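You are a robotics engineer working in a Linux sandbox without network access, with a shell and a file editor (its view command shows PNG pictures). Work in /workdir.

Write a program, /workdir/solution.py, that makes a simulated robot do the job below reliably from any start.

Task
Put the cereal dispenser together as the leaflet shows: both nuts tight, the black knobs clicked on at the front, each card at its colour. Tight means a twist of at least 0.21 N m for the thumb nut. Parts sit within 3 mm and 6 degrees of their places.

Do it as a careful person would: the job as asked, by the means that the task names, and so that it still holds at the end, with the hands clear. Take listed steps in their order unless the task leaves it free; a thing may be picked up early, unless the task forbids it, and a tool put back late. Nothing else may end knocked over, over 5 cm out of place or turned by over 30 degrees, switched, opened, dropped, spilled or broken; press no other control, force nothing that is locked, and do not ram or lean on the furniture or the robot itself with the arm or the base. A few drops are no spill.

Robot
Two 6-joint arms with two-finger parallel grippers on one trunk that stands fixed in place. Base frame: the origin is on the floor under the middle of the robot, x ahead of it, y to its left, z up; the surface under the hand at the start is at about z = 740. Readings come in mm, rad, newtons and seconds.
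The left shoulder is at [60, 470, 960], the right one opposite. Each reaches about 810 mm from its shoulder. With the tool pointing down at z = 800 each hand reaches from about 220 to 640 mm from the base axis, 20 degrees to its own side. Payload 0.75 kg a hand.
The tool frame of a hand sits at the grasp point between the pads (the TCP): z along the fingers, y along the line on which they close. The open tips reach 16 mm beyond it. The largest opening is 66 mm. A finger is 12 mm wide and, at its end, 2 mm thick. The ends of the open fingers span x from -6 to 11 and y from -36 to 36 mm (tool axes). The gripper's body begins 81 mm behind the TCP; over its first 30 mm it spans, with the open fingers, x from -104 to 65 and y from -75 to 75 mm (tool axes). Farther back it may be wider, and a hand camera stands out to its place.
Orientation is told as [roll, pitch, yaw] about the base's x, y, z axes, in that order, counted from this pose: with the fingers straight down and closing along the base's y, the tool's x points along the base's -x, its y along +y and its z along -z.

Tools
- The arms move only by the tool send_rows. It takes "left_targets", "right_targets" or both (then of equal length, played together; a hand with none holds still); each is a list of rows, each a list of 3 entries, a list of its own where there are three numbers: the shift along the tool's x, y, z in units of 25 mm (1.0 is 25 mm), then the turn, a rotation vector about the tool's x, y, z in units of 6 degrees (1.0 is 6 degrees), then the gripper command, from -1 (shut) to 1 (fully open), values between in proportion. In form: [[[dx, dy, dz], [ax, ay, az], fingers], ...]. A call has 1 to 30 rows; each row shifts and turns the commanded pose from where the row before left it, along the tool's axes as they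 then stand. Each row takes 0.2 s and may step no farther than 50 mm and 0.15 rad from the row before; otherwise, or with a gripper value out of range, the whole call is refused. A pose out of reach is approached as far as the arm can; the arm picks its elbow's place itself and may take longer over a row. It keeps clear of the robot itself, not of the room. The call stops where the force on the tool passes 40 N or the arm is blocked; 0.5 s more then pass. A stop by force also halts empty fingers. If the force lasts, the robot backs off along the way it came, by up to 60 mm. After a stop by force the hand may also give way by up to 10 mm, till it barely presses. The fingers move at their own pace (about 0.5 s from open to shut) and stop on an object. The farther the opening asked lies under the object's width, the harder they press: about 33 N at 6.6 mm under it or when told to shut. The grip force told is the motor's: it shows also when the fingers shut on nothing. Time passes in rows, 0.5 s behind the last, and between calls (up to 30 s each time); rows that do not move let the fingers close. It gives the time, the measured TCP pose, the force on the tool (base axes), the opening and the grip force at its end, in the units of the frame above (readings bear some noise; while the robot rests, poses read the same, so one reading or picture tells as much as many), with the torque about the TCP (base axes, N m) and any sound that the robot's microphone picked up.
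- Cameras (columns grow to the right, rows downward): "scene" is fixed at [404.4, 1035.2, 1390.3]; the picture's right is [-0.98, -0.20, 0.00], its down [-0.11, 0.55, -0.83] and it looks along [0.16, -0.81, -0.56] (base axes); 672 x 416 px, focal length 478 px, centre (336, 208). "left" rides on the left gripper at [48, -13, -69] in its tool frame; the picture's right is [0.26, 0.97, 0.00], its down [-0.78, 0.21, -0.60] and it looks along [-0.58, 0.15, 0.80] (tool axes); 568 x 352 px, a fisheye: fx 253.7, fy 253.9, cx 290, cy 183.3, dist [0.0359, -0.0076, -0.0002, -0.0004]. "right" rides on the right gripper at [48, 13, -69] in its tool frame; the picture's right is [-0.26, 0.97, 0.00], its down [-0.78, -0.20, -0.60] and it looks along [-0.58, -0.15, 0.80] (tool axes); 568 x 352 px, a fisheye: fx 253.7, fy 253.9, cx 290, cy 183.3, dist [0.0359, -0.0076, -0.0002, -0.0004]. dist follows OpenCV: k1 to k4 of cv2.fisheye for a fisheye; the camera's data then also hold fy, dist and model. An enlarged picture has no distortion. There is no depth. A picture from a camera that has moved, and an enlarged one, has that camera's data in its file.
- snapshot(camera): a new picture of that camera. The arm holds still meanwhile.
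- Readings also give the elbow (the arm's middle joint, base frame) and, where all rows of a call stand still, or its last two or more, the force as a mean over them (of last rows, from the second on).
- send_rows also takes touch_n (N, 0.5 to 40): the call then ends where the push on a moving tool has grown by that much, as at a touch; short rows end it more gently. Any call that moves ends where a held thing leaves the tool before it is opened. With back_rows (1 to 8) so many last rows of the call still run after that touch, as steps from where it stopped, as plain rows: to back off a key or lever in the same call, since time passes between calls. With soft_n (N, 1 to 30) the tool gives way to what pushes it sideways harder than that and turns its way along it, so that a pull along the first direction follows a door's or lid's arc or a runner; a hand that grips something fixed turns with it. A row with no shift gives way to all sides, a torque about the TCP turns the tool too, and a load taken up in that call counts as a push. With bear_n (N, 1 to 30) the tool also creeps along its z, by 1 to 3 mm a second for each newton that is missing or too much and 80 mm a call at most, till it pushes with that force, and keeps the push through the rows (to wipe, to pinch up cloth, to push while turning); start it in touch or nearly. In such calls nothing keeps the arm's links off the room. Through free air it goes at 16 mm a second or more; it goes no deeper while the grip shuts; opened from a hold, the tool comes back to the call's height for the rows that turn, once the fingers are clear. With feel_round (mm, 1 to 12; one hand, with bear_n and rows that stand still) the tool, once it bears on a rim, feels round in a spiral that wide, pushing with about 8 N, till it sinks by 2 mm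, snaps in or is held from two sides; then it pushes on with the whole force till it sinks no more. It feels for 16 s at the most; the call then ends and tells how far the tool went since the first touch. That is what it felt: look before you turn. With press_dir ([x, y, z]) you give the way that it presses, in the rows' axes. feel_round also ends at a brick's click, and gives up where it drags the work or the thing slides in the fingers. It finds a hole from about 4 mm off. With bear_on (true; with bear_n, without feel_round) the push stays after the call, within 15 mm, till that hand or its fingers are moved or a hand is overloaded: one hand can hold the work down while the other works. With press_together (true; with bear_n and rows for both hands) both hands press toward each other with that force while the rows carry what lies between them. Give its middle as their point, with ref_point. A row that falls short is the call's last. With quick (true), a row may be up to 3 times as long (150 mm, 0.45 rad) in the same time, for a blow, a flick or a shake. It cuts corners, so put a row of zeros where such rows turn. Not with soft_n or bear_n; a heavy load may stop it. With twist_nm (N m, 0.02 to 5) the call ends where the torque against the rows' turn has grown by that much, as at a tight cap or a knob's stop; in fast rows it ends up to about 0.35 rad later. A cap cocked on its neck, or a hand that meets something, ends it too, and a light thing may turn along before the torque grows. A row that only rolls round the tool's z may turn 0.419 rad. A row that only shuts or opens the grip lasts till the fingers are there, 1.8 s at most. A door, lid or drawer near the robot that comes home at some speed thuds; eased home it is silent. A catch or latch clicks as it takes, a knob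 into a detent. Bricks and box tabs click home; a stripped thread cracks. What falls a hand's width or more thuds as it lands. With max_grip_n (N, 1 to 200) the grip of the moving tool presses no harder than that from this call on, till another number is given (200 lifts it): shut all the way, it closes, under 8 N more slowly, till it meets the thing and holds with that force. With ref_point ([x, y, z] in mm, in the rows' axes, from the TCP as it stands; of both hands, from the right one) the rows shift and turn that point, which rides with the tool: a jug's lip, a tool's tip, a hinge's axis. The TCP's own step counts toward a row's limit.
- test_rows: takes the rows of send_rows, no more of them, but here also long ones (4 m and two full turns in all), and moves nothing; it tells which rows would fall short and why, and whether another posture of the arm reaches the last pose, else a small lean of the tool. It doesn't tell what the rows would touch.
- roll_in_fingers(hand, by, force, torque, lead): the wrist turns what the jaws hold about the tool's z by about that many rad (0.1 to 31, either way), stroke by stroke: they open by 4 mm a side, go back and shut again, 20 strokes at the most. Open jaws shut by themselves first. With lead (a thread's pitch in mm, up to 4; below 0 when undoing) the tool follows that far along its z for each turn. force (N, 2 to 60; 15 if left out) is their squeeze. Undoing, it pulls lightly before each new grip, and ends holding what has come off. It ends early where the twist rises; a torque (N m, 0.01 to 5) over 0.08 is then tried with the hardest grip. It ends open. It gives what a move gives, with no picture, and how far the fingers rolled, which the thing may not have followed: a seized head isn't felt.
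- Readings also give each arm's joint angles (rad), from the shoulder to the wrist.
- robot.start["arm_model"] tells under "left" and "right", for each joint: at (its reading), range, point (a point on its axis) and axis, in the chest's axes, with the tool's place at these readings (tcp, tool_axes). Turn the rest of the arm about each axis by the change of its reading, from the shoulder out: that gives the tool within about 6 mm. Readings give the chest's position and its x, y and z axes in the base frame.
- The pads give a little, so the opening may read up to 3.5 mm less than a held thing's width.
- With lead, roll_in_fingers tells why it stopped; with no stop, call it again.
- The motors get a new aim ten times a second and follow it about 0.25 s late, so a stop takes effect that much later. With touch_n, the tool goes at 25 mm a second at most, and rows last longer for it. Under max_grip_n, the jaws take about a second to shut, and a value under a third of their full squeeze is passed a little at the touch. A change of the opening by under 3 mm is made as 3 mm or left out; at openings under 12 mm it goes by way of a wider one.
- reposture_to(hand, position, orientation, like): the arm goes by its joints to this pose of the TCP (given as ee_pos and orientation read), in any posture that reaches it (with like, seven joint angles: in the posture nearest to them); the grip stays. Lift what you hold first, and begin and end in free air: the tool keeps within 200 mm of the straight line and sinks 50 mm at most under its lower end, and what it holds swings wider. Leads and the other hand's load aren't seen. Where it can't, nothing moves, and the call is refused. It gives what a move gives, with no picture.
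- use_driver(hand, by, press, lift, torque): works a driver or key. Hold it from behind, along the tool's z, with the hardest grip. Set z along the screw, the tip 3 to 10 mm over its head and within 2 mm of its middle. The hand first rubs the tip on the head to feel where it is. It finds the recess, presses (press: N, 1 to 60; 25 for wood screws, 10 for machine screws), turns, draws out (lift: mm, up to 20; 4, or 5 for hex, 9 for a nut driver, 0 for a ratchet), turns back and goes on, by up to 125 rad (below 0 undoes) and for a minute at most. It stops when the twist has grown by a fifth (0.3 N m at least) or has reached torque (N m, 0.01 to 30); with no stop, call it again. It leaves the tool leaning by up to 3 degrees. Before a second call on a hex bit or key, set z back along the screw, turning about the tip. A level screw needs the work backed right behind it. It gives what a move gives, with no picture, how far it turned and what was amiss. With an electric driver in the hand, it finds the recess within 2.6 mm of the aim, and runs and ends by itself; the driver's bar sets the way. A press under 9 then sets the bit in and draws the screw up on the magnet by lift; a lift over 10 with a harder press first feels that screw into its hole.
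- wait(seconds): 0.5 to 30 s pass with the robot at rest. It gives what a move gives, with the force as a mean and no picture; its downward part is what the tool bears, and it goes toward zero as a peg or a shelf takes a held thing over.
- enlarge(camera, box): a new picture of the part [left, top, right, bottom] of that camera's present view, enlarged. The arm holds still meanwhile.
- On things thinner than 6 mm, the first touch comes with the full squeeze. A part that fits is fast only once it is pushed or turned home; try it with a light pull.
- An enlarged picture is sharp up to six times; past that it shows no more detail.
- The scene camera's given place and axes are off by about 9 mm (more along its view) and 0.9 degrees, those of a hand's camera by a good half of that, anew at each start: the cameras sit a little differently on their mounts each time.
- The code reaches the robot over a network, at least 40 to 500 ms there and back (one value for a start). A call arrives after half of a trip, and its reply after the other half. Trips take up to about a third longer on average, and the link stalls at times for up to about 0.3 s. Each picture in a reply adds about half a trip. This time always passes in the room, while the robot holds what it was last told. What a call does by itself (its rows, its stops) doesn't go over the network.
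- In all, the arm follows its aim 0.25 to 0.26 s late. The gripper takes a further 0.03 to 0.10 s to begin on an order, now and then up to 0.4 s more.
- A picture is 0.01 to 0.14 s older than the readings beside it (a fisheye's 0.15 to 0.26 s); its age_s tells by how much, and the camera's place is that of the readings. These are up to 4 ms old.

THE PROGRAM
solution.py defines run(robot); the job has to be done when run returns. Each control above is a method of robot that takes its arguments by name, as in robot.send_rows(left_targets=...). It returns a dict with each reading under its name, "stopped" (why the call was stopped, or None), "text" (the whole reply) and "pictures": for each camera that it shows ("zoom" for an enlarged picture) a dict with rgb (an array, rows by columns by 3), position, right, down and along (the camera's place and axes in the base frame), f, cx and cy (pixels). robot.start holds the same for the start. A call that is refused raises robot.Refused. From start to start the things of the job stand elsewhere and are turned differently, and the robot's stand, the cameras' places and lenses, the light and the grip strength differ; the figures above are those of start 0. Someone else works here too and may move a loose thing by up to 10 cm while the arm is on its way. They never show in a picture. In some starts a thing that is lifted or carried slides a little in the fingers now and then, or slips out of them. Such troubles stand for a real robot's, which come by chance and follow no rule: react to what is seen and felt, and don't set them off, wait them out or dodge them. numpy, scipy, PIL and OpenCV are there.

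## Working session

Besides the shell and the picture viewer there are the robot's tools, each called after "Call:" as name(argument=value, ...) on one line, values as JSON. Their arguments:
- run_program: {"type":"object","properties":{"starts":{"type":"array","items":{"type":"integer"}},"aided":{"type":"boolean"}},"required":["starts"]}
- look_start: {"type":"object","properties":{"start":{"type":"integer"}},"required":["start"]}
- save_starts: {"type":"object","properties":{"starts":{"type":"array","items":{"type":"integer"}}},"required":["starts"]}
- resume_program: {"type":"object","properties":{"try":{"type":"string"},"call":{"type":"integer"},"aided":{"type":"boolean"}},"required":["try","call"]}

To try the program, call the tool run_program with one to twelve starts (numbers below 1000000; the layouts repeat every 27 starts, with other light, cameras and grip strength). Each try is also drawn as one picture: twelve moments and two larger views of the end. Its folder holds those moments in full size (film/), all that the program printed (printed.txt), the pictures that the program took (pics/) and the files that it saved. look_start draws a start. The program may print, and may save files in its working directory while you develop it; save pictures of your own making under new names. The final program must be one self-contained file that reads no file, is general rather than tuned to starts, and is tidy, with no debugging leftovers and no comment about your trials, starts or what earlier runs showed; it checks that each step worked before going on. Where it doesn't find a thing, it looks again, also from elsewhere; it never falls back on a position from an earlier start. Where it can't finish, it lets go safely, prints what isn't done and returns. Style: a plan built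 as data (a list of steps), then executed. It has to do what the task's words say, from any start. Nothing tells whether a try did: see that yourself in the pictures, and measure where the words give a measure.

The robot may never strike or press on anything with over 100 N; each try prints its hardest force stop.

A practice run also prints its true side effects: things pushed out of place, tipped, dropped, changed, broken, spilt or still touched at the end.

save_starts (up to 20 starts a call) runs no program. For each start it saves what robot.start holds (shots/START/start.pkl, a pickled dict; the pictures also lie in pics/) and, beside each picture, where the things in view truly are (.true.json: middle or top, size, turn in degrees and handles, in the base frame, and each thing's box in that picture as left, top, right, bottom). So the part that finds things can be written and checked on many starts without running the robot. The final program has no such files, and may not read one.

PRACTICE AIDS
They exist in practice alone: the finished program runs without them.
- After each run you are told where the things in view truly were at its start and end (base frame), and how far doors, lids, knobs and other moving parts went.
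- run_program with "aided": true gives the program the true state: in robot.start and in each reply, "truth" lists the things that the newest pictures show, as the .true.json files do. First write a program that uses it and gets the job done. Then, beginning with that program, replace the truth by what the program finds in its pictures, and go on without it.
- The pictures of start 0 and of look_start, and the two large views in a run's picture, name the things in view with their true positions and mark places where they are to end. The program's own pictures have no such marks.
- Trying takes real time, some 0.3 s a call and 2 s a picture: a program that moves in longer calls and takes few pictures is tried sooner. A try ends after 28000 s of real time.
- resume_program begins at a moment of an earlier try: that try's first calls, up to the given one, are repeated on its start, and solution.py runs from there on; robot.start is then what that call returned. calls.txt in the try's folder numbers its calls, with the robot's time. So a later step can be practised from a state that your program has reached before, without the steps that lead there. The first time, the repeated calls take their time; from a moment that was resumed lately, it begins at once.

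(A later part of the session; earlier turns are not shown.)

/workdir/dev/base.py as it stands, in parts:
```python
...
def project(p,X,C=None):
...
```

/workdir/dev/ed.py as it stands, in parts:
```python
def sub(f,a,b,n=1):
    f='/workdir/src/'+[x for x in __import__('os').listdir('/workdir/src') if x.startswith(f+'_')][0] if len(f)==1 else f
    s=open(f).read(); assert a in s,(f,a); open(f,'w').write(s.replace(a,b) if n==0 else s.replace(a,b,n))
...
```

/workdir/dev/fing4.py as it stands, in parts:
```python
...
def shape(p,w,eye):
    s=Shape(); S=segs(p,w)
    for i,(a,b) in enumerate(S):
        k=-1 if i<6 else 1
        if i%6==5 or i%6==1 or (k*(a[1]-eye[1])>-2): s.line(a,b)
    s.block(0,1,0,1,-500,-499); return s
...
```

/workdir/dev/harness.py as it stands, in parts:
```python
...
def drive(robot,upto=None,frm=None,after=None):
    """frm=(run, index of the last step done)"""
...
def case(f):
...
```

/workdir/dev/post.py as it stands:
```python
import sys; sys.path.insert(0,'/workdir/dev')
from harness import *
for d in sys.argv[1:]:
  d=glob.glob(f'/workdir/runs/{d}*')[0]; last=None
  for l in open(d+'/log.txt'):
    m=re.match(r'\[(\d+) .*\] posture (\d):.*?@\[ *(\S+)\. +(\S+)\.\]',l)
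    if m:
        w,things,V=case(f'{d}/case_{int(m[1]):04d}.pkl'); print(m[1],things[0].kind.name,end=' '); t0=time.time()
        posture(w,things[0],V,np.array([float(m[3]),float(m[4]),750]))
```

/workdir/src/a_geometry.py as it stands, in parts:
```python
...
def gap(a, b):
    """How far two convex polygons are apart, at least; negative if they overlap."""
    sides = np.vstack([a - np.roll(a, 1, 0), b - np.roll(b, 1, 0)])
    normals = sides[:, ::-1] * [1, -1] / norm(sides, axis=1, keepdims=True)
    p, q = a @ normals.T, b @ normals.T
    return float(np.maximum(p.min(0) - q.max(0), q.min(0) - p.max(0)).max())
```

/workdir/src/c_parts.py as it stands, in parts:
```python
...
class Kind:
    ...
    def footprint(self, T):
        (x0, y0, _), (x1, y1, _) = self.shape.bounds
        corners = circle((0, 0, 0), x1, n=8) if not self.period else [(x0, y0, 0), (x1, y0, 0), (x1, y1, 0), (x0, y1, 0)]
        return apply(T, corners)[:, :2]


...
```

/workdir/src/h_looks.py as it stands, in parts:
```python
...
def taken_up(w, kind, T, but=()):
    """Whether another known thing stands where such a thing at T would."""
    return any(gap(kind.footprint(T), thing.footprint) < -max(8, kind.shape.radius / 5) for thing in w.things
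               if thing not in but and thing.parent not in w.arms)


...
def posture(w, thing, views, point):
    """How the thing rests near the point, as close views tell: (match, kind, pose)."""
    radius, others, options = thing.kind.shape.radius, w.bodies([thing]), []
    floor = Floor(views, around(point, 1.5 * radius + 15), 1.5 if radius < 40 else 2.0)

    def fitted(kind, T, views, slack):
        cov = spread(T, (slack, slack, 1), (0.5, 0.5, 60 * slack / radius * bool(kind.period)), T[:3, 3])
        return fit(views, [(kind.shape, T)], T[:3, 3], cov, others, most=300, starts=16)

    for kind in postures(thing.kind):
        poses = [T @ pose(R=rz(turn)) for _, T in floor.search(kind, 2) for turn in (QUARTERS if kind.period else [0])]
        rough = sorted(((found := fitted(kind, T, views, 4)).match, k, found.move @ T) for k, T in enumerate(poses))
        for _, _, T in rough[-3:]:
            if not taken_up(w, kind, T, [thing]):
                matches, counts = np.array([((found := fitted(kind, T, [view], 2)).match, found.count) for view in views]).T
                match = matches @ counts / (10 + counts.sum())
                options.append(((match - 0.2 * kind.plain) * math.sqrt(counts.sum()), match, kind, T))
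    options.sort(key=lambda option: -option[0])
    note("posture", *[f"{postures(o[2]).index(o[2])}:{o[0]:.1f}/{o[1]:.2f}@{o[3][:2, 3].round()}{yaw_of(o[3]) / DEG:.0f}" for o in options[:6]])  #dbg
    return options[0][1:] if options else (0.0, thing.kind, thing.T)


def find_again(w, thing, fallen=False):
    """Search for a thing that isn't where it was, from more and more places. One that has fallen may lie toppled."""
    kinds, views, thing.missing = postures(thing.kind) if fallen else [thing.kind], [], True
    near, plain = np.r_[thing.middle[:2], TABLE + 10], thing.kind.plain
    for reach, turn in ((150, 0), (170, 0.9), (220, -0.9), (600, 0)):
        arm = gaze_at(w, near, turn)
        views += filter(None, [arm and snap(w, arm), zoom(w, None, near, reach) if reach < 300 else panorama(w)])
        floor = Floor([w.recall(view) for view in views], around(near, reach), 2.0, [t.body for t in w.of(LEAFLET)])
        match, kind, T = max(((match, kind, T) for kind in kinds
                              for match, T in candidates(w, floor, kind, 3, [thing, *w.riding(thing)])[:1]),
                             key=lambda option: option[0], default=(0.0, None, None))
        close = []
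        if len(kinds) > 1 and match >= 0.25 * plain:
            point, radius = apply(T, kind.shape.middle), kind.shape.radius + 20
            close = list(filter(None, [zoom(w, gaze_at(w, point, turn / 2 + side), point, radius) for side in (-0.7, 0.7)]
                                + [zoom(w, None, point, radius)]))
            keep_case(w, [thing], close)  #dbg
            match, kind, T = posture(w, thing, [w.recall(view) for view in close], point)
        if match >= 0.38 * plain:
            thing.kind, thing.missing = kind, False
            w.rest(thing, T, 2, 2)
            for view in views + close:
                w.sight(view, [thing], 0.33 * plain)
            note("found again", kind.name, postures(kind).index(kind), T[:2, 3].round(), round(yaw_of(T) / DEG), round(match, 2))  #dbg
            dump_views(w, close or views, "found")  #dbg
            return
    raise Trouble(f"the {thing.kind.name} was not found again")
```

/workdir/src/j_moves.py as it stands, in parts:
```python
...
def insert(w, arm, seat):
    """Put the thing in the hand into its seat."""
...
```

```bash
cd /workdir && python3 dev/post.py 039 040 041 042 2>&1 | grep -i nut | cut -c1-220; W=200 dev/lg 04 'DROP|AFTER|TROUBLE' | grep -i nut; W=200 dev/lg 039 'DROP|AFTER|TROUBLE' | grep -i nut; cat dev/ed.py dev/lg
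```

```text
73 nut posture 0:4.8/0.42@[362. 482.]0 2:1.2/0.25@[362. 482.]-0 1:-1.1/0.15@[354. 480.]81 1:-1.2/0.15@[359. 474.]165 1:-1.6/0.13@[354. 482.]-99 0:-3.5/0.04@[335. 462.]0
81 nut posture 0:4.7/0.42@[362. 481.]0 2:1.3/0.25@[362. 482.]0 1:-1.4/0.14@[355. 479.]107 1:-1.6/0.13@[357. 478.]-84 1:-1.7/0.13@[359. 472.]-166 0:-3.3/0.05@[360. 514.]0
89 nut posture 0:4.6/0.41@[362. 482.]0 2:1.3/0.25@[362. 482.]-0 1:-0.8/0.16@[362. 485.]2 1:-0.9/0.16@[355. 482.]87 1:-1.1/0.15@[355. 484.]-74 0:-3.6/0.03@[367. 510.]-0
104 nut posture 0:4.6/0.41@[362. 482.]-0 2:1.2/0.25@[362. 482.]0 1:-0.7/0.17@[354. 478.]114 1:-1.0/0.16@[357. 478.]-55 1:-1.5/0.14@[360. 486.]23 0:-3.7/0.03@[364. 444.]-0
114 nut posture 0:4.3/0.40@[362. 482.]0 2:1.3/0.25@[362. 482.]0 1:-1.2/0.15@[357. 479.]-59 1:-1.3/0.15@[356. 472.]137 1:-1.4/0.14@[354. 479.]107 0:-3.8/0.03@[364. 447.]0
122 nut posture 0:4.8/0.42@[362. 481.]0 2:1.2/0.25@[362. 482.]0 1:-1.0/0.16@[359. 471.]167 1:-1.5/0.14@[359. 472.]-168 1:-1.5/0.13@[354. 479.]105 0:-3.6/0.03@[332. 461.]0
130 nut posture 0:4.7/0.42@[362. 482.]0 2:1.4/0.25@[362. 482.]0 1:-1.0/0.16@[357. 487.]44 1:-1.1/0.15@[363. 475.]-173 1:-1.6/0.13@[357. 475.]147 0:-3.5/0.04@[377. 457.]-0
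145 nut posture 0:4.4/0.40@[362. 482.]-0 2:1.5/0.26@[362. 482.]-0 1:-0.8/0.17@[354. 480.]104 1:-0.9/0.16@[366. 476.]-150 1:-1.1/0.15@[358. 478.]-52 0:-3.5/0.04@[336. 461.]-0
155 nut posture 0:4.5/0.41@[362. 482.]-0 2:1.3/0.25@[362. 482.]0 1:-1.1/0.15@[358. 478.]-53 1:-1.2/0.15@[353. 479.]110 1:-1.4/0.14@[361. 487.]21 0:-3.4/0.04@[345. 504.]-0
163 nut posture 0:4.5/0.41@[362. 481.]-0 2:1.2/0.25@[362. 482.]-0 1:-1.3/0.14@[354. 479.]106 1:-1.4/0.14@[354. 478.]-103 1:-1.6/0.13@[363. 474.]-150 0:-3.7/0.03@[332. 462.]0
171 nut posture 0:4.8/0.42@[362. 482.]0 2:1.4/0.26@[362. 482.]0 1:-0.7/0.17@[360. 479.]153 1:-1.1/0.15@[363. 475.]-172 1:-1.4/0.14@[357. 489.]45 0:-3.4/0.04@[377. 457.]-0
186 nut posture 0:4.8/0.42@[362. 482.]-0 2:1.3/0.25@[362. 482.]-0 1:-0.8/0.17@[357. 473.]149 1:-0.9/0.16@[358. 478.]-52 1:-1.4/0.14@[353. 479.]113 0:-3.6/0.04@[335. 463.]0
213 nut posture 0:3.9/0.38@[230. -80.]0 2:3.8/0.36@[230. -80.]0 1:0.2/0.21@[217. -88.]-91 1:-0.6/0.17@[212. -89.]112 1:-0.9/0.16@[228. -88.]179 0:-2.5/0.09@[ 224. -108.]0
221 nut posture 0:4.5/0.41@[231. -81.]0 2:3.2/0.33@[231. -79.]0 1:0.4/0.22@[218. -80.]-89 1:-0.8/0.17@[231. -88.]-178 1:-1.2/0.15@[231. -86.]3 0:-2.3/0.10@[ 223. -108.]0
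228 nut posture 0:4.3/0.43@[228. -80.]0 2:3.7/0.37@[231. -80.]-0 1:1.7/0.28@[219. -95.]-90 1:0.2/0.21@[ 219. -102.]90 1:0.1/0.21@[228. -86.]-7 0:-0.8/0.16@[ 197. -108.]-0
243 nut posture 0:3.9/0.38@[230. -80.]0 2:3.5/0.34@[231. -80.]0 1:-0.5/0.18@[212. -90.]-68 1:-0.5/0.18@[212. -90.]113 1:-0.8/0.17@[228. -88.]179 0:-2.2/0.09@[224. -55.]-0
253 nut posture 0:4.3/0.40@[230. -80.]0 2:3.7/0.35@[231. -80.]0 1:-0.5/0.18@[213. -91.]113 1:-0.6/0.18@[213. -91.]-67 1:-0.7/0.17@[228. -88.]179 0:-2.4/0.09@[ 224. -109.]-0
261 nut posture 0:4.7/0.41@[230. -81.]0 2:3.5/0.34@[231. -80.]0 1:0.0/0.20@[218. -81.]-89 1:-0.8/0.17@[231. -89.]-177 1:-1.2/0.15@[231. -86.]3 0:-2.3/0.10@[ 223. -109.]0
268 nut posture 0:2.9/0.36@[231. -82.]0 2:1.9/0.29@[232. -80.]0 1:1.0/0.25@[209. -79.]-90 1:0.9/0.24@[219. -79.]89 1:0.8/0.24@[219. -83.]90 0:-0.7/0.16@[ 198. -106.]-0
283 nut posture 0:4.5/0.41@[230. -80.]0 2:4.3/0.38@[231. -80.]0 1:0.1/0.21@[217. -85.]-90 1:-0.4/0.18@[213. -89.]113 1:-0.8/0.17@[229. -88.]180 0:-2.5/0.09@[ 224. -108.]0
293 nut posture 2:5.0/0.41@[231. -80.]-0 0:4.7/0.42@[230. -81.]0 1:-0.4/0.18@[225. -88.]151 1:-0.8/0.17@[210. -84.]111 1:-1.1/0.15@[227. -86.]-27 0:-2.6/0.09@[ 224. -108.]0
301 nut posture 0:4.0/0.38@[231. -81.]-0 2:3.4/0.33@[231. -80.]0 1:-0.1/0.20@[218. -82.]-89 1:-0.8/0.17@[231. -88.]-178 1:-0.8/0.17@[217. -79.]90 0:-2.2/0.10@[ 223. -109.]0
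308 nut posture 0:3.1/0.36@[229. -80.]0 2:2.4/0.31@[231. -80.]0 1:1.8/0.29@[ 219. -102.]-91 1:0.1/0.21@[ 219. -102.]89 1:-0.4/0.18@[ 226. -101.]-6 2:-1.3/0.14@[ 197. -110.]-0
323 nut posture 0:4.0/0.39@[230. -80.]0 2:3.3/0.34@[231. -80.]0 1:0.2/0.21@[217. -82.]-90 1:-0.5/0.18@[213. -91.]-68 1:-0.5/0.18@[212. -89.]112 0:-2.4/0.10@[ 224. -109.]0
[57 111s] DROP nut tilt 0 from 97 (0, [740.0, 755.0], ([1., -6.]), [318.0, -215.0, 747.0], -113.0)
[73 132s] DROP nut tilt 0 from 48 (0, [740.0, 755.0], ([2., -6.]), [317.0, -218.0, 747.0], -120.0)
[92 158s] DROP nut tilt 0 from 46 (0, [740.0, 755.0], ([3., -3.]), [317.0, -218.0, 747.0], -111.0)
[110 185s] DROP nut tilt 0 from 115 (0, [740.0, 755.0], ([2., 1.]), [326.0, 82.0, 747.0], -85.0)
[131 216s] DROP nut tilt 0 from 92 (0, [740.0, 755.0], ([-1., 2.]), [323.0, 86.0, 747.0], -78.0)
[146 237s] DROP nut tilt 0 from 63 (0, [740.0, 755.0], ([-0., 1.]), [321.0, 91.0, 747.0], -74.0)
[58 118s] DROP nut tilt 0 from 100 (90, [734.0, 772.0], ([-15., -11.]), [357.0, -176.0, 753.0], -67.0)
[77 150s] DROP nut tilt 0 from 50 (0, [740.0, 755.0], ([-5., 3.]), [317.0, 131.0, 747.0], -102.0)
[97 179s] DROP nut tilt 0 from 48 (0, [740.0, 755.0], ([-5., 2.]), [317.0, 131.0, 747.0], -102.0)
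[117 208s] DROP nut tilt 0 from 113 (0, [740.0, 755.0], ([-7., 5.]), [315.0, 135.0, 747.0], -102.0)
[62 128s] DROP nut (0, [740.0, 755.0], ([-18., 2.]), [355.0, 482.0, 747.0], 112.0)
[104 204s] TROUBLE the nut was not found again
[145 275s] TROUBLE the nut was not found again
[186 345s] TROUBLE the nut was not found again
[188 345s] AFTER nut (0, [740.0, 755.0], ([-13., 6.]), [355.0, 482.0, 747.0], 112.0)
[203 377s] DROP nut (82, [809.0, 852.0], ([-5., 3.]), [263.0, -78.0, 830.0], -168.0)
[243 449s] TROUBLE the nut was not found again
[283 519s] TROUBLE the nut was not found again
[323 589s] TROUBLE the nut was not found again
[325 589s] AFTER nut (82, [809.0, 852.0], ([-6., -5.]), [263.0, -78.0, 830.0], -168.0)
[59 118s] DROP nut tilt 0 from 53 (0, [740.0, 755.0], ([-9., 5.]), [250.0, 246.0, 747.0], -131.0)
[76 142s] DROP nut tilt 0 from 67 (0, [740.0, 755.0], ([-7., 5.]), [249.0, 249.0, 747.0], -128.0)
[95 169s] DROP nut tilt 0 from 78 (0, [740.0, 755.0], ([-8., 4.]), [247.0, 251.0, 747.0], -131.0)
[112 197s] DROP nut tilt 0 from 124 (0, [740.0, 755.0], ([-8., -4.]), [248.0, -62.0, 747.0], -92.0)
[134 231s] DROP nut tilt 0 from 59 (0, [740.0, 755.0], ([-8., -4.]), [243.0, -65.0, 747.0], -96.0)
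[148 254s] TROUBLE nut the right arm stopped: stopped in row 6 (right hand): the held thing left the tool; the commanded pose is now the measured one
def sub(f,a,b,n=1):
    f='/workdir/src/'+[x for x in __import__('os').listdir('/workdir/src') if x.startswith(f+'_')][0] if len(f)==1 else f
    s=open(f).read(); assert a in s,(f,a); open(f,'w').write(s.replace(a,b) if n==0 else s.replace(a,b,n))
def between(f,a,b,new):
    f='/workdir/src/'+[x for x in __import__('os').listdir('/workdir/src') if x.startswith(f+'_')][0] if len(f)==1 else f
    s=open(f).read(); i=s.index(a); j=s.index(b,i) if b else len(s); open(f,'w').write(s[:i]+new+s[j:])
#!/bin/bash
# lg RUN [pattern]
for d in /workdir/runs/$1*; do echo "== $(basename $d)"; grep -v '\] \. \|CREEP' $d/log.txt | grep -E "${2:-.}" | sed -E 's/ +/ /g; s/\[ /[/g; s/np\.float64//g; s/array//g; s/ [0-9]+w\]/]/' | cut -c1-${W:-170}; done
```

```bash
cd /workdir && cat src/b_shapes.py src/d_vision.py
```

```text
# ------------------------------------------------------------------------------------------------
# Shapes: the edges that a camera sees, and convex solids for hiding and for clearance.
# ------------------------------------------------------------------------------------------------


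def rect(hx, hy, z, x=0.0, y=0.0):
    return np.array([[x + hx, y + hy, z], [x - hx, y + hy, z], [x - hx, y - hy, z], [x + hx, y - hy, z]], float)


def circle(centre, r, axis=UP, n=24):
    u = unit(np.cross(axis, [0.0, 1.0, 0.0] if abs(axis[1]) < 0.9 else [1.0, 0.0, 0.0]))
    v = np.cross(axis, u)
    a = np.arange(n)[:, None] * 2 * math.pi / n
    return np.asarray(centre, float) + r * (np.cos(a) * u + np.sin(a) * v)


class Shape:
    def __init__(self, clear=False):
        self.clear = clear
        self.edges, self.rods, self.hulls = [], [], []
        self.outline = []       # the level edges that it is searched by
        self.marks = []         # the edges that tell which way round it stands

    def line(self, a, b):
        self.edges.append((a, b))

    def loop(self, points, outline=False):
        sides = list(zip(points, np.roll(points, -1, 0)))
        self.edges += sides
        if outline:
            self.outline += sides

    def ring(self, centre, r, axis=UP, outline=False):
        self.loop(circle(centre, r * 1.006, axis), outline)

    def solid(self, *point_sets):
        self.hulls.append(np.vstack(point_sets))

    def block(self, x0, x1, y0, y1, z0, z1):
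        self.solid(list(itertools.product((x0, x1), (y0, y1), (z0, z1))))

    def sides(self, low, high):
        self.edges += list(zip(low, high))

    def rod(self, a, b, r):
        a, b = np.array(a, float), np.array(b, float)
        self.rods.append((a, b, r))
        self.solid(circle(a, r, unit(b - a), 12), circle(b, r, unit(b - a), 12))

    def frame(self, hx, hy, holes, z0, z1, y=0.0):
        """A plate with a row of holes (x, half length, y, half width) through it."""
        ends = [-hx] + [e for h in holes for e in (h[0] - h[1], h[0] + h[1])] + [hx]
        for x0, x1 in zip(ends[::2], ends[1::2]):
            self.block(x0, x1, y - hy, y + hy, z0, z1)
        self.block(-hx, hx, y - hy, holes[0][2] - holes[0][3], z0, z1)
        self.block(-hx, hx, holes[0][2] + holes[0][3], y + hy, z0, z1)

    def segments(self, eye):
        """All edges as (n, 2, 3), with the outlines of the rods as seen from the eye."""
        found = list(self.edges)
        for a, b, r in self.rods:
            axis = unit(b - a)
            out = eye - a - axis * ((eye - a) @ axis)
            c = min(0.999, r / (norm(out) + 1e-9))
            for s in (-1, 1):
                offset = r * (c * unit(out) + s * math.sqrt(1 - c * c) * np.cross(axis, unit(out)))
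                found.append((a + offset, b + offset))
        return np.array(found, float).reshape(-1, 2, 3)

    def moved(self, T):
        """The same shape posed at T, to be searched by the edges that show from above."""
        s, eye = Shape(self.clear), np.array([1.0, 1.0, 5000.0])
        s.edges, s.hulls = list(apply(T, self.edges)), [apply(T, hull) for hull in self.hulls]
        s.rods = [(*apply(T, (a, b)), r) for a, b, r in self.rods]
        ends = s.segments(eye)
        ways = ends[:, 1] - ends[:, 0]
        level = np.abs(ways[:, 2]) < 0.6 * norm(ways, axis=1)
        s.outline = list(ends[level & (s.clear | ~s.hides(eye, ends.mean(1), -1.0))])
        return s

    def planes(self):
        """(solids, faces, 4): a point is inside a solid where all of n . x + d are negative."""
        faces = [np.unique(ConvexHull(h).equations.round(4), axis=0) for h in self.hulls]
        most = max(len(f) for f in faces)
        return np.array([np.vstack([f] + [f[:1]] * (most - len(f))) for f in faces], np.float32)

    def bounds(self):
        corners = np.vstack(self.hulls or self.edges)
        return corners.min(0), corners.max(0)

    def middle(self):
        return sum(self.bounds) / 2

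    def radius(self):
        return norm(self.bounds[1] - self.middle)

    def hides(self, eye, points, margin):
        """Which points lie behind or in a solid that is grown by the margin."""
        planes = self.planes
        rays = points - eye
        length = norm(rays, axis=1)
        along = np.clip(rays @ (self.middle - eye) / length ** 2, 0, 1)
        near = norm(eye + rays * along[:, None] - self.middle, axis=1) < self.radius + abs(margin)
        hidden = np.zeros(len(points), bool)
        if near.any():
            start = (planes[..., :3] @ eye + planes[..., 3] - margin).astype(np.float32)[..., None]
            rate = planes[..., :3] @ rays[near].T.astype(np.float32) + np.float32(1e-9)
            cross = -start / rate
            enter = np.where(rate < 0, cross, 0).max(1)
            leave = np.where(rate > 0, cross, 1).min(1)
            hidden[near] = ((enter < leave) & (enter < 1) & (leave > 0)).any(0)
        return hidden

    def distance(self, points):
        """A lower bound of each point's distance from the solids, negative inside."""
        planes = self.planes
        return (planes[..., :3] @ points.T.astype(np.float32) + planes[..., 3:]).max(1).min(0)

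    @functools.lru_cache(None)
    def skin(self, spacing):
        """Points spread over the faces of the solids."""
        points = []
        for hull in self.hulls:
            for corners in hull[ConvexHull(hull).simplices]:
                n = math.ceil(norm(corners - np.roll(corners, 1, 0), axis=1).max() / spacing)
                points.append([(i, j, n - i - j) for i in range(n + 1) for j in range(n + 1 - i)] @ corners / n)
        points = np.vstack(points)
        return np.vstack(self.hulls + [points[np.unique((points / spacing).round(), axis=0, return_index=True)[1]]])

    def marks_alone(self):
        alone = Shape()
        alone.edges, alone.hulls = self.marks, self.hulls
        return alone
# ------------------------------------------------------------------------------------------------
# Vision: find shapes on the table, and fit their edges to pictures.
# ------------------------------------------------------------------------------------------------


class View:
    """A picture with its camera's pose T. Blinds are (shape, pose in the camera's frame)."""

    def __init__(self, picture, camera=None):
        self.picture, self.camera, self.blinds = picture, camera, []
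        self.q = self.stray = None
        self.rgb = np.ascontiguousarray(picture["rgb"])
        self.height, self.width = self.rgb.shape[:2]
        u, _, v = np.linalg.svd(np.array([picture[k] for k in ("right", "down", "along")]).T)
        self.told = pose(picture["position"], u @ v)
        self.T = self.told if camera is None else camera.T
        self.f, self.fisheye = float(picture["f"]), picture.get("model") == "fisheye"
        self.levels = {}

    def tones(self, level=0):
        """The picture on a scale that lifts dark tones, smoothed for steps of 2 ** level pixels."""
        if level not in self.levels:
            if level == 0:
                self.levels[0] = cv2.GaussianBlur(np.log(self.rgb.astype(np.float32) + 22), (0, 0), 0.7)
            else:
                self.levels[level] = cv2.GaussianBlur(self.tones(), (0, 0), 0.5 * 2 ** level)
        return self.levels[level]

    def project(self, points):
        c = (np.asarray(points, float) - self.T[:3, 3]) @ self.T[:3, :3]
        p = self.picture
        if self.fisheye:
            r = np.hypot(c[..., 0], c[..., 1]) + 1e-9
            t = np.arctan2(r, c[..., 2])
            k = p["dist"]
            s = t * (1 + t * t * (k[0] + t * t * (k[1] + t * t * (k[2] + t * t * k[3])))) / r
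            s = np.where(t < 1.06, s, 1e3)
            return np.stack([p["f"] * s * c[..., 0] + p["cx"], p["fy"] * s * c[..., 1] + p["cy"]], -1) - PIXEL
        z = np.maximum(c[..., 2], 1e-3)
        return np.stack([self.f * c[..., 0] / z + p["cx"], self.f * c[..., 1] / z + p["cy"]], -1)

    def inside(self, uv, border=3):
        return ((uv[..., 0] > border) & (uv[..., 0] < self.width - 1 - border)
                & (uv[..., 1] > border) & (uv[..., 1] < self.height - 1 - border))

    def sees(self, points, own=(), others=()):
        """Which points are in the picture and not hidden by these (shape, pose) pairs."""
        seen = self.inside(self.project(points))
        blinds = [(shape, self.T @ T, 1.5) for shape, T in self.blinds]
        for shape, T, margin in [(*o, -0.35) for o in own] + blinds + [(*o, 0.8) for o in others]:
            if seen.any() and not shape.clear:
                back = inv(T)
                seen[seen] = ~shape.hides(apply(back, self.T[:3, 3]), apply(back, points[seen]), margin)
        return seen

    def read(self, image, uv):
        flat = np.clip(uv, -1e4, 1e4).reshape(-1, uv.shape[-2], 2).astype(np.float32)
        got = cv2.remap(image, flat, None, cv2.INTER_LINEAR, borderMode=cv2.BORDER_REPLICATE)
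        return got.reshape(uv.shape[:-1] + image.shape[2:])

    def colour(self, points, own, others):
        """The median colour at those of a body's points that can be seen, or None."""
        points = points[self.sees(points, [own], others)]
        return np.median(self.read(self.rgb, self.project(points)), 0) if len(points) > 2 else None

    def edge_points(self, bodies, others, most):
        """Points spread evenly over the visible edges, with the edges' directions."""
        eye = self.T[:3, 3]
        ends = np.concatenate([apply(T, shape.segments(apply(inv(T), eye))) for shape, T in bodies])
        steps = np.linspace(0, 1, 9)[None, :, None]
        fine = ends[:, :1] + (ends[:, 1:] - ends[:, :1]) * steps
        uv = self.project(fine)
        pixels = np.minimum(norm(np.diff(uv, axis=1), axis=2), 300)
        pixels *= self.inside(uv[:, 1:], -60) | self.inside(uv[:, :-1], -60)
        total = np.cumsum(pixels.ravel())
        if total[-1] < 30:
            return np.zeros((0, 3)), np.zeros((0, 3))
        marks = np.arange(1.5, total[-1], max(3.0, total[-1] / most))
        piece = np.searchsorted(total, marks)
        share = 1 - (total[piece] - marks) / pixels.ravel()[piece]
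        edge = piece // 8
        way = ends[edge, 1] - ends[edge, 0]
        points = ends[edge, 0] + way * ((piece % 8 + share) / 8)[:, None]
        seen = self.sees(points, bodies, others)
        return points[seen], (way / norm(way, axis=1, keepdims=True))[seen]

    def gauge(self, points, ways, pivot):
        """Pixels, edge normals, and how far each point moves along its normal with a twist."""
        uv = self.project(points)
        slope = np.stack([self.project(points + 0.05 * e) - uv for e in np.eye(3)], 2) / 0.05
        tangent = np.einsum("nij,nj->ni", slope, ways)
        tangent /= norm(tangent, axis=1, keepdims=True) + 1e-9
        normal = tangent[:, ::-1] * [1, -1]
        pull = np.clip(np.einsum("ni,nij->nj", normal, slope), -60, 60)
        return uv, normal, np.c_[pull, np.cross(points - pivot, pull)]

    def crossings(self, uv, normal, reach, level, keep=5):
        """The strongest picture edges along each normal: their offsets (pixels) and strengths."""
        step = 2 ** level
        k = np.arange(-reach - 2, reach + 3) * step
        tangent = normal[:, ::-1] * [-1, 1]
        line = uv[:, None] + k[None, :, None] * normal[:, None]
        rows = [self.read(self.tones(level), line + s * step * tangent[:, None]) for s in (-2, -1, 0, 1, 2)]
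        mean = sum(rows) / 5
        across = norm(mean[:, 2:] - mean[:, :-2], axis=2)
        lengthwise = norm(rows[4] + rows[3] - rows[1] - rows[0], axis=2)[:, 1:-1] / 3
        a, b, c = across[:, :-2], across[:, 1:-1], across[:, 2:]
        backdrop = cv2.blur(across, (11, 1))[:, 1:-1]
        power = np.maximum(0, np.minimum(b - 1.6 * lengthwise[:, 1:-1], 2 * (b - 0.8 * backdrop)) - 0.004)
        strength = power / (power + 0.03) * ((b > a) & (b >= c) & self.inside(line[:, 2:-2], 1))
        offset = k[2:-2] + step * np.clip((a - c) / (2 * (a - 2 * b + c) - 1e-9), -0.5, 0.5)
        best = np.argsort(-strength, axis=1)[:, :keep]
        return np.take_along_axis(offset, best, 1), np.take_along_axis(strength, best, 1)


PIXEL = 0.5


@dataclass
class Fit:
    move: np.ndarray        # the rigid motion that lays the bodies onto the pictures
    info: np.ndarray        # what the pictures alone tell about a twist about the pivot
    twist: np.ndarray       # the twist that the pictures alone ask for, times info
    match: float            # mean strength of the picture edges right under the model's edges
    count: int              # how many edge points were looked at
    firm: float = 0.0       # the match of those edges that fix the worst matched direction


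def fit(views, bodies, pivot, cov, others=(), most=700, starts=24):
    """Move the bodies (shape, pose) as one, within the covariance, onto the pictures' edges."""
    rng = np.random.default_rng(1)
    values, vectors = np.linalg.eigh(cov)
    root = vectors * np.sqrt(np.maximum(values, 1e-12))
    z = np.zeros(6)
    scale = 1.0
    for stage in range(4):
        move = motion(root @ z, pivot)
        placed = [(shape, move @ T) for shape, T in bodies]
        parts = []
        for view in views:
            points, ways = view.edge_points(placed, others, most if stage else most * 2 // 3)
            if len(points) < 6:
                continue
            uv, normal, J = view.gauge(points, ways, apply(move, pivot))
            doubt = scale * float(np.percentile(norm(J @ root, axis=1), 70))
            wanted = 2.8 * doubt + 3 if stage < 2 else 5
            level = int(np.clip(math.ceil(math.log2(wanted / 30)), 0, 3))
            offset, strength = view.crossings(uv, normal, int(min(40, wanted / 2 ** level + 2)), level)
            blur = np.hypot(0.8 * 2 ** level, 0.22 * norm(J[:, :3], axis=1))
            parts.append((J, offset, strength, blur, np.full(len(J), doubt)))
        if not parts:
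            return Fit(np.eye(4), np.zeros((6, 6)), np.zeros(6), 0.0, 0)
        J, offset, strength, blur, doubt = (np.concatenate(p) for p in zip(*parts))
        G = J @ root
        share = min(0.25, 60 / len(J))

        def assign(steps, width):
            miss = (offset - (steps @ G.T)[..., None]).astype(np.float32)
            return miss, strength * np.exp(-0.5 * (miss / width[:, None].astype(np.float32)) ** 2)

        def worth(steps, width):
            return share * assign(steps, width)[1].max(2).sum(1) - 0.25 * ((steps + z) ** 2).sum(1)

        steps = np.zeros((1, 6))
        widths = [1.6 * blur, blur, blur, blur]
        if stage < 2:
            wide = np.maximum(0.3 * doubt, 1.5 * blur)
            trials = rng.normal(size=(12 * starts, 6)) * scale * rng.uniform(0.4, 1.3, (12 * starts, 1))
            steps = np.vstack([steps, trials[np.argsort(-worth(trials, wide))[:starts >> stage]]])
            widths = [wide ** (1 - t) * blur ** t for t in (0, 0, 0.2, 0.4, 0.6, 0.8, 1, 1)]
        for width in widths:
            miss, near = assign(steps, width)
            near = near ** 2
            total = near.sum(2)
            pull = (near * miss).sum(2) / (total + 1e-9)
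            weight = share * total / (total + 0.05) / width ** 2
            H = np.einsum("mn,ni,nj->mij", weight, G, G, optimize=True) + np.eye(6)
            steps = steps + 1.3 * np.linalg.solve(H, ((weight * pull) @ G - steps - z)[..., None])[..., 0]
        best = steps[np.argmax(worth(steps, blur))]
        z = z + best
        scale *= 0.35
    info = (J.T * weight[0]) @ J
    twist = root @ z
    under = assign(best[None], blur)[1].max(2)[0]
    shares = np.square(J[:, :3] / (norm(J[:, :3], axis=1, keepdims=True) + 1e-9) @ bodies[0][1][:3, :3]).T
    firm = ((shares @ under + 4 * under.mean()) / (shares.sum(1) + 4)).min()
    return Fit(motion(twist, pivot), info, info @ twist + np.linalg.pinv(root.T) @ z, float(under.mean()), len(J), float(firm))


class Floor:
    """The edges that some views show on level planes over a window (x0, x1, y0, y1) of the table."""

    def __init__(self, views, window, cell=2.0, others=()):
        self.views, self.cell, self.others, self.fields = views, cell, others, {}
        self.xs, self.ys = np.arange(window[0], window[1], cell), np.arange(window[2], window[3], cell)

    def field(self, z):
        """Edge strength times the cosine and sine of twice the direction, z over the table."""
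        if z in self.fields:
            return self.fields[z]
        size = len(self.xs), len(self.ys)
        xs, ys = (v[0] + self.cell * (1.5 + 4 * np.arange(-(-len(v) // 4))) for v in (self.xs, self.ys))
        grid = np.stack([*np.meshgrid(xs, ys), np.full((len(ys), len(xs)), TABLE + z)], -1)
        total, weights = np.zeros((size[1], size[0], 2), np.float32), np.full(size[::-1], 0.25, np.float32)

        def fine(coarse):
            return cv2.resize(coarse.astype(np.float32), None, fx=4, fy=4)[:size[1], :size[0]]

        for view in self.views:
            seen = view.sees(grid.reshape(-1, 3), others=self.others).reshape(grid.shape[:2])
            seen = cv2.erode(seen.astype(np.uint8), np.ones((3, 3), np.uint8))
            if seen.sum() < 4:
                continue
            rays = grid - view.T[:3, 3]
            pixels = self.cell * view.f * np.abs(rays[..., 2]) ** 0.5 / norm(rays, axis=2) ** 1.5
            level = int(np.clip(round(math.log2(np.median(pixels[seen > 0]))), 0, 2))
            image = view.read(view.tones(level), fine(view.project(grid)))
            gx, gy = cv2.Sobel(image, cv2.CV_32F, 1, 0, scale=0.25), cv2.Sobel(image, cv2.CV_32F, 0, 1, scale=0.25)
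            a, b = (cv2.transform(m, np.ones((1, 3), np.float32)) for m in (gx * gx - gy * gy, 2 * gx * gy))
            square = cv2.magnitude(a, b) + 1e-9
            power = np.maximum(0, np.sqrt(square) - 0.9 * cv2.blur(np.sqrt(square), (7, 7)) - 0.002)
            weight = fine(seen * np.minimum(1, pixels) ** 2)
            total += cv2.merge([a, b]) * (weight * power / (power + 0.02) / square)[..., None]
            weights += weight
        self.fields[z] = cv2.split(cv2.GaussianBlur(total / weights[..., None], (0, 0), 0.9))
        return self.fields[z]

    def search(self, kind, count):
        """The likeliest upright poses of such a thing on the table, best first, with their scores."""
        ends = np.array(kind.shape.outline, float)
        reach = norm(ends[..., :2], axis=2).max()
        pad = int(reach / self.cell) + 2
        length = norm(ends[:, 1] - ends[:, 0], axis=1)
        marks = (np.arange(72) + 0.5) * length.sum() / 72
        edge = np.searchsorted(np.cumsum(length), marks)
        way = (ends[edge, 1] - ends[edge, 0]) / length[edge, None]
        points = ends[edge, 1] - way * (np.cumsum(length)[edge] - marks)[:, None]
        heights = 3 * (points[:, 2] / 3).round()
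        fields = {z: [np.pad(part, pad) for part in self.field(z)] for z in np.unique(heights)}
        rows, columns = len(self.ys), len(self.xs)
        best, best_yaw = np.full((rows, columns), -1e9, np.float32), np.zeros((rows, columns), np.float32)
        first, span = (-110 * DEG, 40 * DEG) if kind is LEAFLET else (0, kind.period)
        turns = max(1, math.ceil(span * reach / (2.6 * self.cell)))
        for yaw in first + np.arange(turns) * span / turns:
            total = np.zeros((rows, columns), np.float32)
            cells = np.rint(points @ rz(yaw).T / self.cell).astype(int) + pad
            phase = 2 * (np.arctan2(way[:, 1], way[:, 0]) + yaw) + math.pi
            for (i, j, _), z, a in zip(cells, heights, phase):
                for part, factor in zip(fields[z], (math.cos(a), math.sin(a))):
                    cv2.scaleAdd(part[j:j + rows, i:i + columns], factor, total, total)
            best_yaw[total > best] = yaw
            best = np.maximum(best, total)
        found = []
        for _ in range(count):
            j, i = np.unravel_index(np.argmax(best), best.shape)
            found.append((float(best[j, i]) / len(points), on_table(self.xs[i], self.ys[j], float(best_yaw[j, i]))))
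            cv2.circle(best, (int(i), int(j)), int(np.clip(0.4 * reach, 16, 60) / self.cell), -1e9, -1)
        return found
```

```bash
cd /workdir && cat > /tmp/t.py <<'E'
import sys; sys.path.insert(0,'/workdir/dev')
from harness import *
rows=[]
for n,p in ((73,(362,482)),(114,(362,482)),(213,(231,-80)),(228,(231,-80)),(268,(231,-80))):
    w,th,V=case(f'/workdir/runs/042_start61/case_{n:04d}.pkl')
    ims=[]
    for v in V:
        c=v.project(np.array([*p,748.]))[0] if v.project(np.array([*p,748.])).ndim>1 else v.project(np.array([*p,748.]))
        r=28*v.f/norm(v.T[:3,3]-[*p,748])
        M=np.array([[100/r,0,100-c[0]*100/r],[0,100/r,100-c[1]*100/r]])
        ims.append(cv2.warpAffine(v.rgb,M,(200,200),flags=cv2.INTER_CUBIC))
    while len(ims)<3: ims.append(np.zeros((200,200,3),np.uint8))
    rows.append(np.vstack(ims))
cv2.imwrite('/tmp/a.png',np.hstack(rows)[...,::-1])
E
python3 /tmp/t.py
```

```text
(no output)
```

View /tmp/a.png

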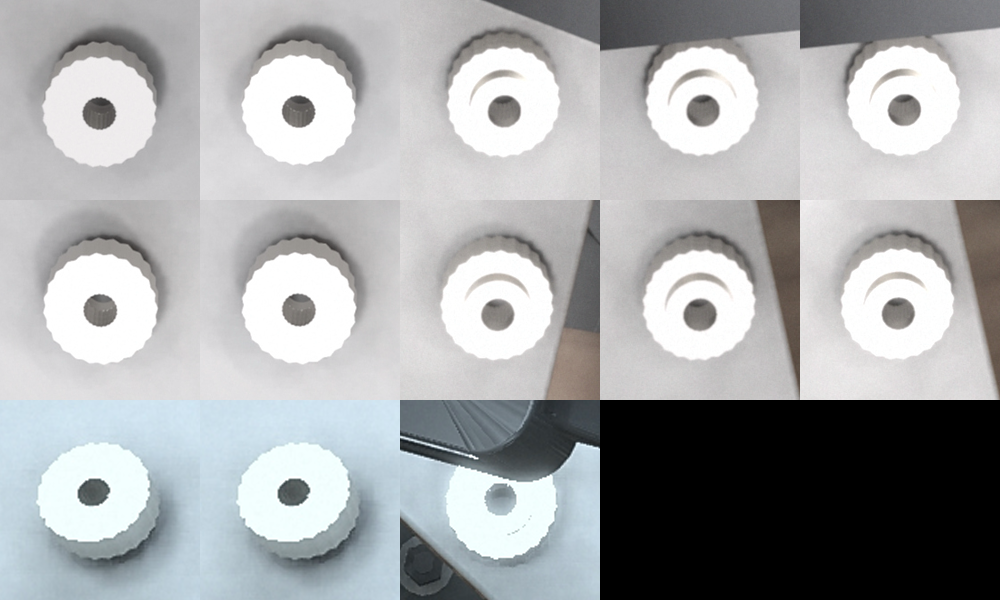

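```bash
cd /workdir && python3 - <<'E'
import sys; sys.path.insert(0,'dev')
from ed import *
sub('h',"options.append(((match - 0.2 * kind.plain) * math.sqrt(counts.sum()), match, kind, T))","options.append(((match - 0.08 * kind.plain) * counts.sum(), match, kind, T))")
sub('h',"{o[0]:.1f}/{o[1]:.2f}","{o[0]:.0f}/{o[1]:.2f}")
E
python3 dev/post.py 042 2>&1 | cut -c1-150;  W=160 dev/lg 042 'DROP|AFTER|found again'
```

```text
73 nut posture 0:160/0.42@[362. 482.]0 2:107/0.25@[362. 482.]-0 1:41/0.15@[354. 480.]81 1:39/0.15@[359. 474.]165 1:31/0.13@[354. 482.]-99 0:-19/0.04@[
81 nut posture 0:158/0.42@[362. 481.]0 2:109/0.25@[362. 482.]0 1:34/0.14@[355. 479.]107 1:28/0.13@[359. 472.]-166 1:26/0.13@[357. 478.]-84 0:-15/0.05@
89 nut posture 0:157/0.41@[362. 482.]0 2:108/0.25@[362. 482.]-0 1:46/0.16@[362. 485.]2 1:43/0.16@[355. 482.]87 1:40/0.15@[355. 484.]-74 0:-22/0.03@[36
104 nut posture 0:158/0.41@[362. 482.]-0 2:107/0.25@[362. 482.]0 1:50/0.17@[354. 478.]114 1:42/0.16@[357. 478.]-55 1:31/0.14@[360. 486.]23 0:-24/0.03@
114 nut posture 0:150/0.40@[362. 482.]0 2:108/0.25@[362. 482.]0 1:39/0.15@[356. 472.]137 1:38/0.15@[357. 479.]-59 1:33/0.14@[354. 479.]107 0:-25/0.03@
122 nut posture 0:160/0.42@[362. 481.]0 2:107/0.25@[362. 482.]0 1:45/0.16@[359. 471.]167 1:31/0.14@[359. 472.]-168 1:30/0.13@[354. 479.]105 0:-22/0.03
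130 nut posture 0:160/0.42@[362. 482.]0 2:110/0.25@[362. 482.]0 1:41/0.15@[363. 475.]-173 1:41/0.16@[357. 487.]44 1:28/0.13@[357. 475.]147 0:-20/0.04@
145 nut posture 0:153/0.40@[362. 482.]-0 2:112/0.26@[362. 482.]-0 1:48/0.17@[354. 480.]104 1:45/0.16@[366. 476.]-150 1:41/0.15@[358. 478.]-52 0:-19/0.
155 nut posture 0:154/0.41@[362. 482.]-0 2:108/0.25@[362. 482.]0 1:40/0.15@[358. 478.]-53 1:39/0.15@[353. 479.]110 1:34/0.14@[361. 487.]21 0:-18/0.04@
163 nut posture 0:156/0.41@[362. 481.]-0 2:107/0.25@[362. 482.]-0 1:38/0.14@[354. 478.]-103 1:35/0.14@[354. 479.]106 1:28/0.13@[363. 474.]-150 0:-23/0
171 nut posture 0:160/0.42@[362. 482.]0 2:111/0.26@[362. 482.]0 1:51/0.17@[360. 479.]153 1:43/0.15@[363. 475.]-172 1:33/0.14@[357. 489.]45 0:-18/0.04@
186 nut posture 0:160/0.42@[362. 482.]-0 2:107/0.25@[362. 482.]-0 1:50/0.17@[357. 473.]149 1:46/0.16@[358. 478.]-52 1:34/0.14@[353. 479.]113 2:-21/0.0
213 nut posture 2:161/0.36@[230. -80.]0 0:133/0.38@[230. -80.]0 1:74/0.21@[217. -88.]-91 1:54/0.17@[212. -89.]112 1:43/0.16@[228. -88.]179 2:6/0.09@[ 
221 nut posture 2:161/0.33@[231. -79.]0 0:158/0.41@[231. -81.]0 1:80/0.22@[218. -80.]-89 1:48/0.17@[231. -88.]-178 1:37/0.15@[231. -86.]3 0:9/0.10@[ 2
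228 nut posture 2:137/0.37@[231. -80.]-0 0:122/0.43@[228. -80.]0 1:89/0.28@[219. -95.]-90 1:59/0.21@[ 219. -102.]90 1:55/0.21@[228. -86.]-7 0:28/0.16@
243 nut posture 2:155/0.34@[231. -80.]0 0:135/0.38@[230. -80.]0 1:58/0.18@[212. -90.]113 1:57/0.18@[212. -90.]-68 1:45/0.17@[228. -88.]179 0:6/0.09@[2
253 nut posture 2:160/0.35@[231. -80.]0 0:144/0.40@[230. -80.]0 1:58/0.18@[213. -91.]113 1:55/0.18@[213. -91.]-67 1:47/0.17@[228. -88.]179 0:7/0.09@[ 
261 nut posture 2:169/0.34@[231. -80.]0 0:163/0.41@[230. -81.]0 1:70/0.20@[218. -81.]-89 1:49/0.17@[231. -89.]-177 1:38/0.15@[231. -86.]3 0:10/0.10@[ 
268 nut posture 2:98/0.29@[232. -80.]0 0:97/0.36@[231. -82.]0 1:76/0.25@[209. -79.]-90 1:74/0.24@[219. -79.]89 1:70/0.24@[219. -83.]90 2:32/0.15@[ 197
283 nut posture 2:173/0.38@[231. -80.]0 0:149/0.41@[230. -80.]0 1:72/0.21@[217. -85.]-90 1:59/0.18@[213. -89.]113 1:45/0.17@[229. -88.]180 0:6/0.09@[ 
293 nut posture 2:191/0.41@[231. -80.]-0 0:154/0.42@[230. -81.]0 1:55/0.18@[225. -88.]151 1:51/0.17@[210. -84.]111 1:38/0.15@[227. -86.]-27 0:3/0.09@[
301 nut posture 2:166/0.33@[231. -80.]0 0:147/0.38@[231. -81.]-0 1:68/0.20@[218. -82.]-89 1:49/0.17@[231. -88.]-178 1:48/0.17@[217. -79.]90 0:12/0.10@
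308 nut posture 2:108/0.31@[231. -80.]0 0:100/0.36@[229. -80.]0 1:91/0.29@[ 219. -102.]-91 1:57/0.21@[ 219. -102.]89 1:45/0.18@[ 226. -101.]-6 2:29/0.
323 nut posture 2:149/0.34@[231. -80.]0 0:136/0.39@[230. -80.]0 1:75/0.21@[217. -82.]-90 1:56/0.18@[213. -91.]-68 1:56/0.18@[212. -89.]112 0:8/0.10@[ 
354 knob posture 1:244/0.56@[ 472. -156.]1 1:179/0.51@[ 473. -155.]-179 1:179/0.51@[ 473. -155.]-179 0:95/0.27@[ 473. -155.]0 2:81/0.26@[ 473. -155.]0
386 knob posture 0:314/0.55@[ 433. -223.]-0 2:182/0.40@[ 433. -223.]-0 1:116/0.26@[ 428. -224.]91 1:109/0.25@[ 428. -224.]-98 1:99/0.23@[ 432. -227.]-
415 knob posture 0:121/0.27@[360. 477.]-0 2:67/0.20@[362. 483.]-0 1:39/0.14@[358. 484.]7 1:35/0.14@[358. 484.]98 1:32/0.13@[359. 483.]-88 2:-21/0.04@[
423 knob posture 1:328/0.61@[247. 393.]93 1:233/0.45@[249. 394.]-86 1:138/0.30@[248. 395.]-178 0:73/0.19@[250. 395.]-0 2:67/0.20@[248. 395.]-0 2:39/0.
454 knob posture 0:295/0.54@[418. 433.]-0 2:185/0.41@[418. 433.]-0 1:84/0.21@[422. 439.]-34 1:76/0.20@[414. 435.]-112 1:73/0.20@[417. 430.]154 2:14/0.
483 chute posture 1:308/0.71@[ 309. -195.]-171 2:223/0.63@[ 309. -195.]-171 2:174/0.46@[ 305. -172.]9 2:155/0.39@[ 320. -181.]-81 1:115/0.30@[ 298. -1
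522 chute posture 0:316/0.68@[ 290. -260.]0 0:311/0.68@[ 289. -260.]-180 0:252/0.56@[ 289. -260.]90 2:98/0.30@[ 289. -274.]-179 1:86/0.23@[ 300. -246.
549 chute posture 1:336/0.64@[356. 356.]-103 2:276/0.55@[356. 356.]-103 2:274/0.55@[351. 357.]-103 1:179/0.42@[333. 362.]77 2:133/0.33@[346. 372.]-13 
577 chute posture 1:317/0.66@[372. 543.]-135 2:240/0.55@[372. 543.]-135 1:200/0.43@[354. 560.]45 2:160/0.35@[373. 560.]-45 2:96/0.27@[377. 549.]-135 1
609 chute posture 0:375/0.70@[375. 553.]134 0:371/0.70@[375. 553.]-46 0:307/0.58@[375. 553.]-136 2:70/0.23@[377. 555.]135 2:65/0.21@[377. 557.]44 1:62
639 hopper posture 0:328/0.43@[616. 209.]-83 0:327/0.43@[616. 209.]7 0:324/0.43@[616. 209.]-173
704 hopper posture 1:85/0.16@[ 748. -559.]-0 1:71/0.14@[ 625. -493.]180 0:27/0.08@[ 751. -554.]-91 0:26/0.08@[ 751. -554.]-0 0:20/0.08@[ 695. -554.]90
== 042_start61
[62 128s] DROP nut (0, [740.0, 755.0], ([-18., 2.]), [355.0, 482.0, 747.0], 112.0)
[104 204s] TROUBLE the nut was not found again
[145 275s] TROUBLE the nut was not found again
[186 345s] TROUBLE the nut was not found again
[188 345s] AFTER nut (0, [740.0, 755.0], ([-13., 6.]), [355.0, 482.0, 747.0], 112.0)
[203 377s] DROP nut (82, [809.0, 852.0], ([-5., 3.]), [263.0, -78.0, 830.0], -168.0)
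[243 449s] TROUBLE the nut was not found again
[283 519s] TROUBLE the nut was not found again
[323 589s] TROUBLE the nut was not found again
[325 589s] AFTER nut (82, [809.0, 852.0], ([-6., -5.]), [263.0, -78.0, 830.0], -168.0)
[343 626s] DROP knob (0, [740.0, 762.0], ([-23., 608.]), [397.0, 397.0, 751.0], 73.0)
[354 652s] found again knob 1 [472. -156.] 1 0.49
[386 713s] found again knob 0 [433. -223.] 0 0.47
[388 713s] AFTER knob (0, [740.0, 762.0], ([-35., 621.]), [397.0, 397.0, 751.0], 73.0)
[404 746s] DROP knob (0, [740.0, 762.0], ([1., -14.]), [397.0, 397.0, 751.0], 73.0)
[423 787s] found again knob 1 [247. 393.] 93 0.45
[454 845s] found again knob 0 [418. 433.] 0 0.49
[456 845s] AFTER knob (0, [740.0, 762.0], ([-21., -36.]), [397.0, 397.0, 751.0], 73.0)
[472 877s] DROP chute (0, [740.0, 824.0], ([134., 121.]), [461.0, -115.0, 782.0], -94.0)
[483 899s] found again chute 1 [309. -195.] -171 0.64
[491 921s] found again chute 1 [260. -259.] -171 0.6
[522 982s] found again chute 0 [289. -260.] 0 0.67
[524 982s] AFTER chute (0, [740.0, 824.0], ([171., 144.]), [461.0, -115.0, 782.0], -94.0)
[539 1008s] DROP chute (0, [740.0, 824.0], ([11., 9.]), [491.0, 362.0, 782.0], 146.0)
[549 1027s] found again chute 1 [356. 356.] -103 0.61
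[577 1074s] found again chute 1 [372. 543.] -135 0.53
[609 1138s] found again chute 0 [375. 553.] 134 0.61
[611 1138s] AFTER chute (0, [740.0, 824.0], ([116., -191.]), [491.0, 362.0, 782.0], 146.0)
[639 1187s] found again hopper 0 [616. 209.] 7 0.38
[641 1187s] AFTER hopper (0, [740.0, 838.0], ([22., -94.]), [637.0, 115.0, 789.0], 12.0)
[659 1220s] DROP hopper (0, [740.0, 838.0], ([50., 9.]), [564.0, -120.0, 789.0], -81.0)
[680 1251s] TROUBLE the hopper was not found again
[704 1293s] TROUBLE the hopper was not found again
[724 1320s] TROUBLE the hopper was not found again
[726 1320s] AFTER hopper (0, [740.0, 838.0], ([41., -29.]), [564.0, -120.0, 789.0], -81.0)
```

```bash
cd /workdir && python3 - <<'E'
import sys; sys.path.insert(0,'dev')
from ed import *
sub('h',"""                match = matches @ counts / (10 + counts.sum())
                options.append(((match - 0.08 * kind.plain) * counts.sum(), match, kind, T))""","""                options.append((matches @ counts, matches @ counts / (10 + counts.sum()), kind, T))""")
sub('h','''"""How the thing rests near the point, as close views tell: (match, kind, pose)."""''','''"""The way of resting near the point that explains most edges in these close views: (match, kind, pose)."""''')
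sub('h',"        if match >= 0.38 * plain:\n            thing.kind","        if match >= (0.3 if close else 0.38) * plain:\n            thing.kind")
sub('h','''    """Whether another known thing stands where such a thing at T would."""
    return any(gap(kind.footprint(T), thing.footprint) < -max(8, kind.shape.radius / 5) for thing in w.things
''','''    """Whether another known thing stands where such a thing at T would. One that is looked for again may lie closer."""
    overlap = max(17 if but else 8, kind.shape.radius / 5)
    return any(gap(kind.footprint(T), thing.footprint) < -overlap for thing in w.things
''')
E
grep -n "def gap" -A16 src/a_geometry.py; cat > solution.py <<'E'
import sys
sys.path.insert(0,'/workdir/dev')
from harness import *
def run(robot):
    drive(robot,12,(37,7))
E
ls runs/037_start83/state_*
```

```text
127:def gap(a, b):
128-    """How far two convex polygons are apart, at least; negative if they overlap."""
129-    sides = np.vstack([a - np.roll(a, 1, 0), b - np.roll(b, 1, 0)])
130-    normals = sides[:, ::-1] * [1, -1] / norm(sides, axis=1, keepdims=True)
131-    p, q = a @ normals.T, b @ normals.T
132-    return float(np.maximum(p.min(0) - q.max(0), q.min(0) - p.max(0)).max())
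runs/037_start83/state_0_45.pkl
runs/037_start83/state_1_196.pkl
runs/037_start83/state_2_237.pkl
runs/037_start83/state_3_246.pkl
runs/037_start83/state_4_277.pkl
runs/037_start83/state_5_307.pkl
runs/037_start83/state_6_353.pkl
runs/037_start83/state_7_390.pkl
```

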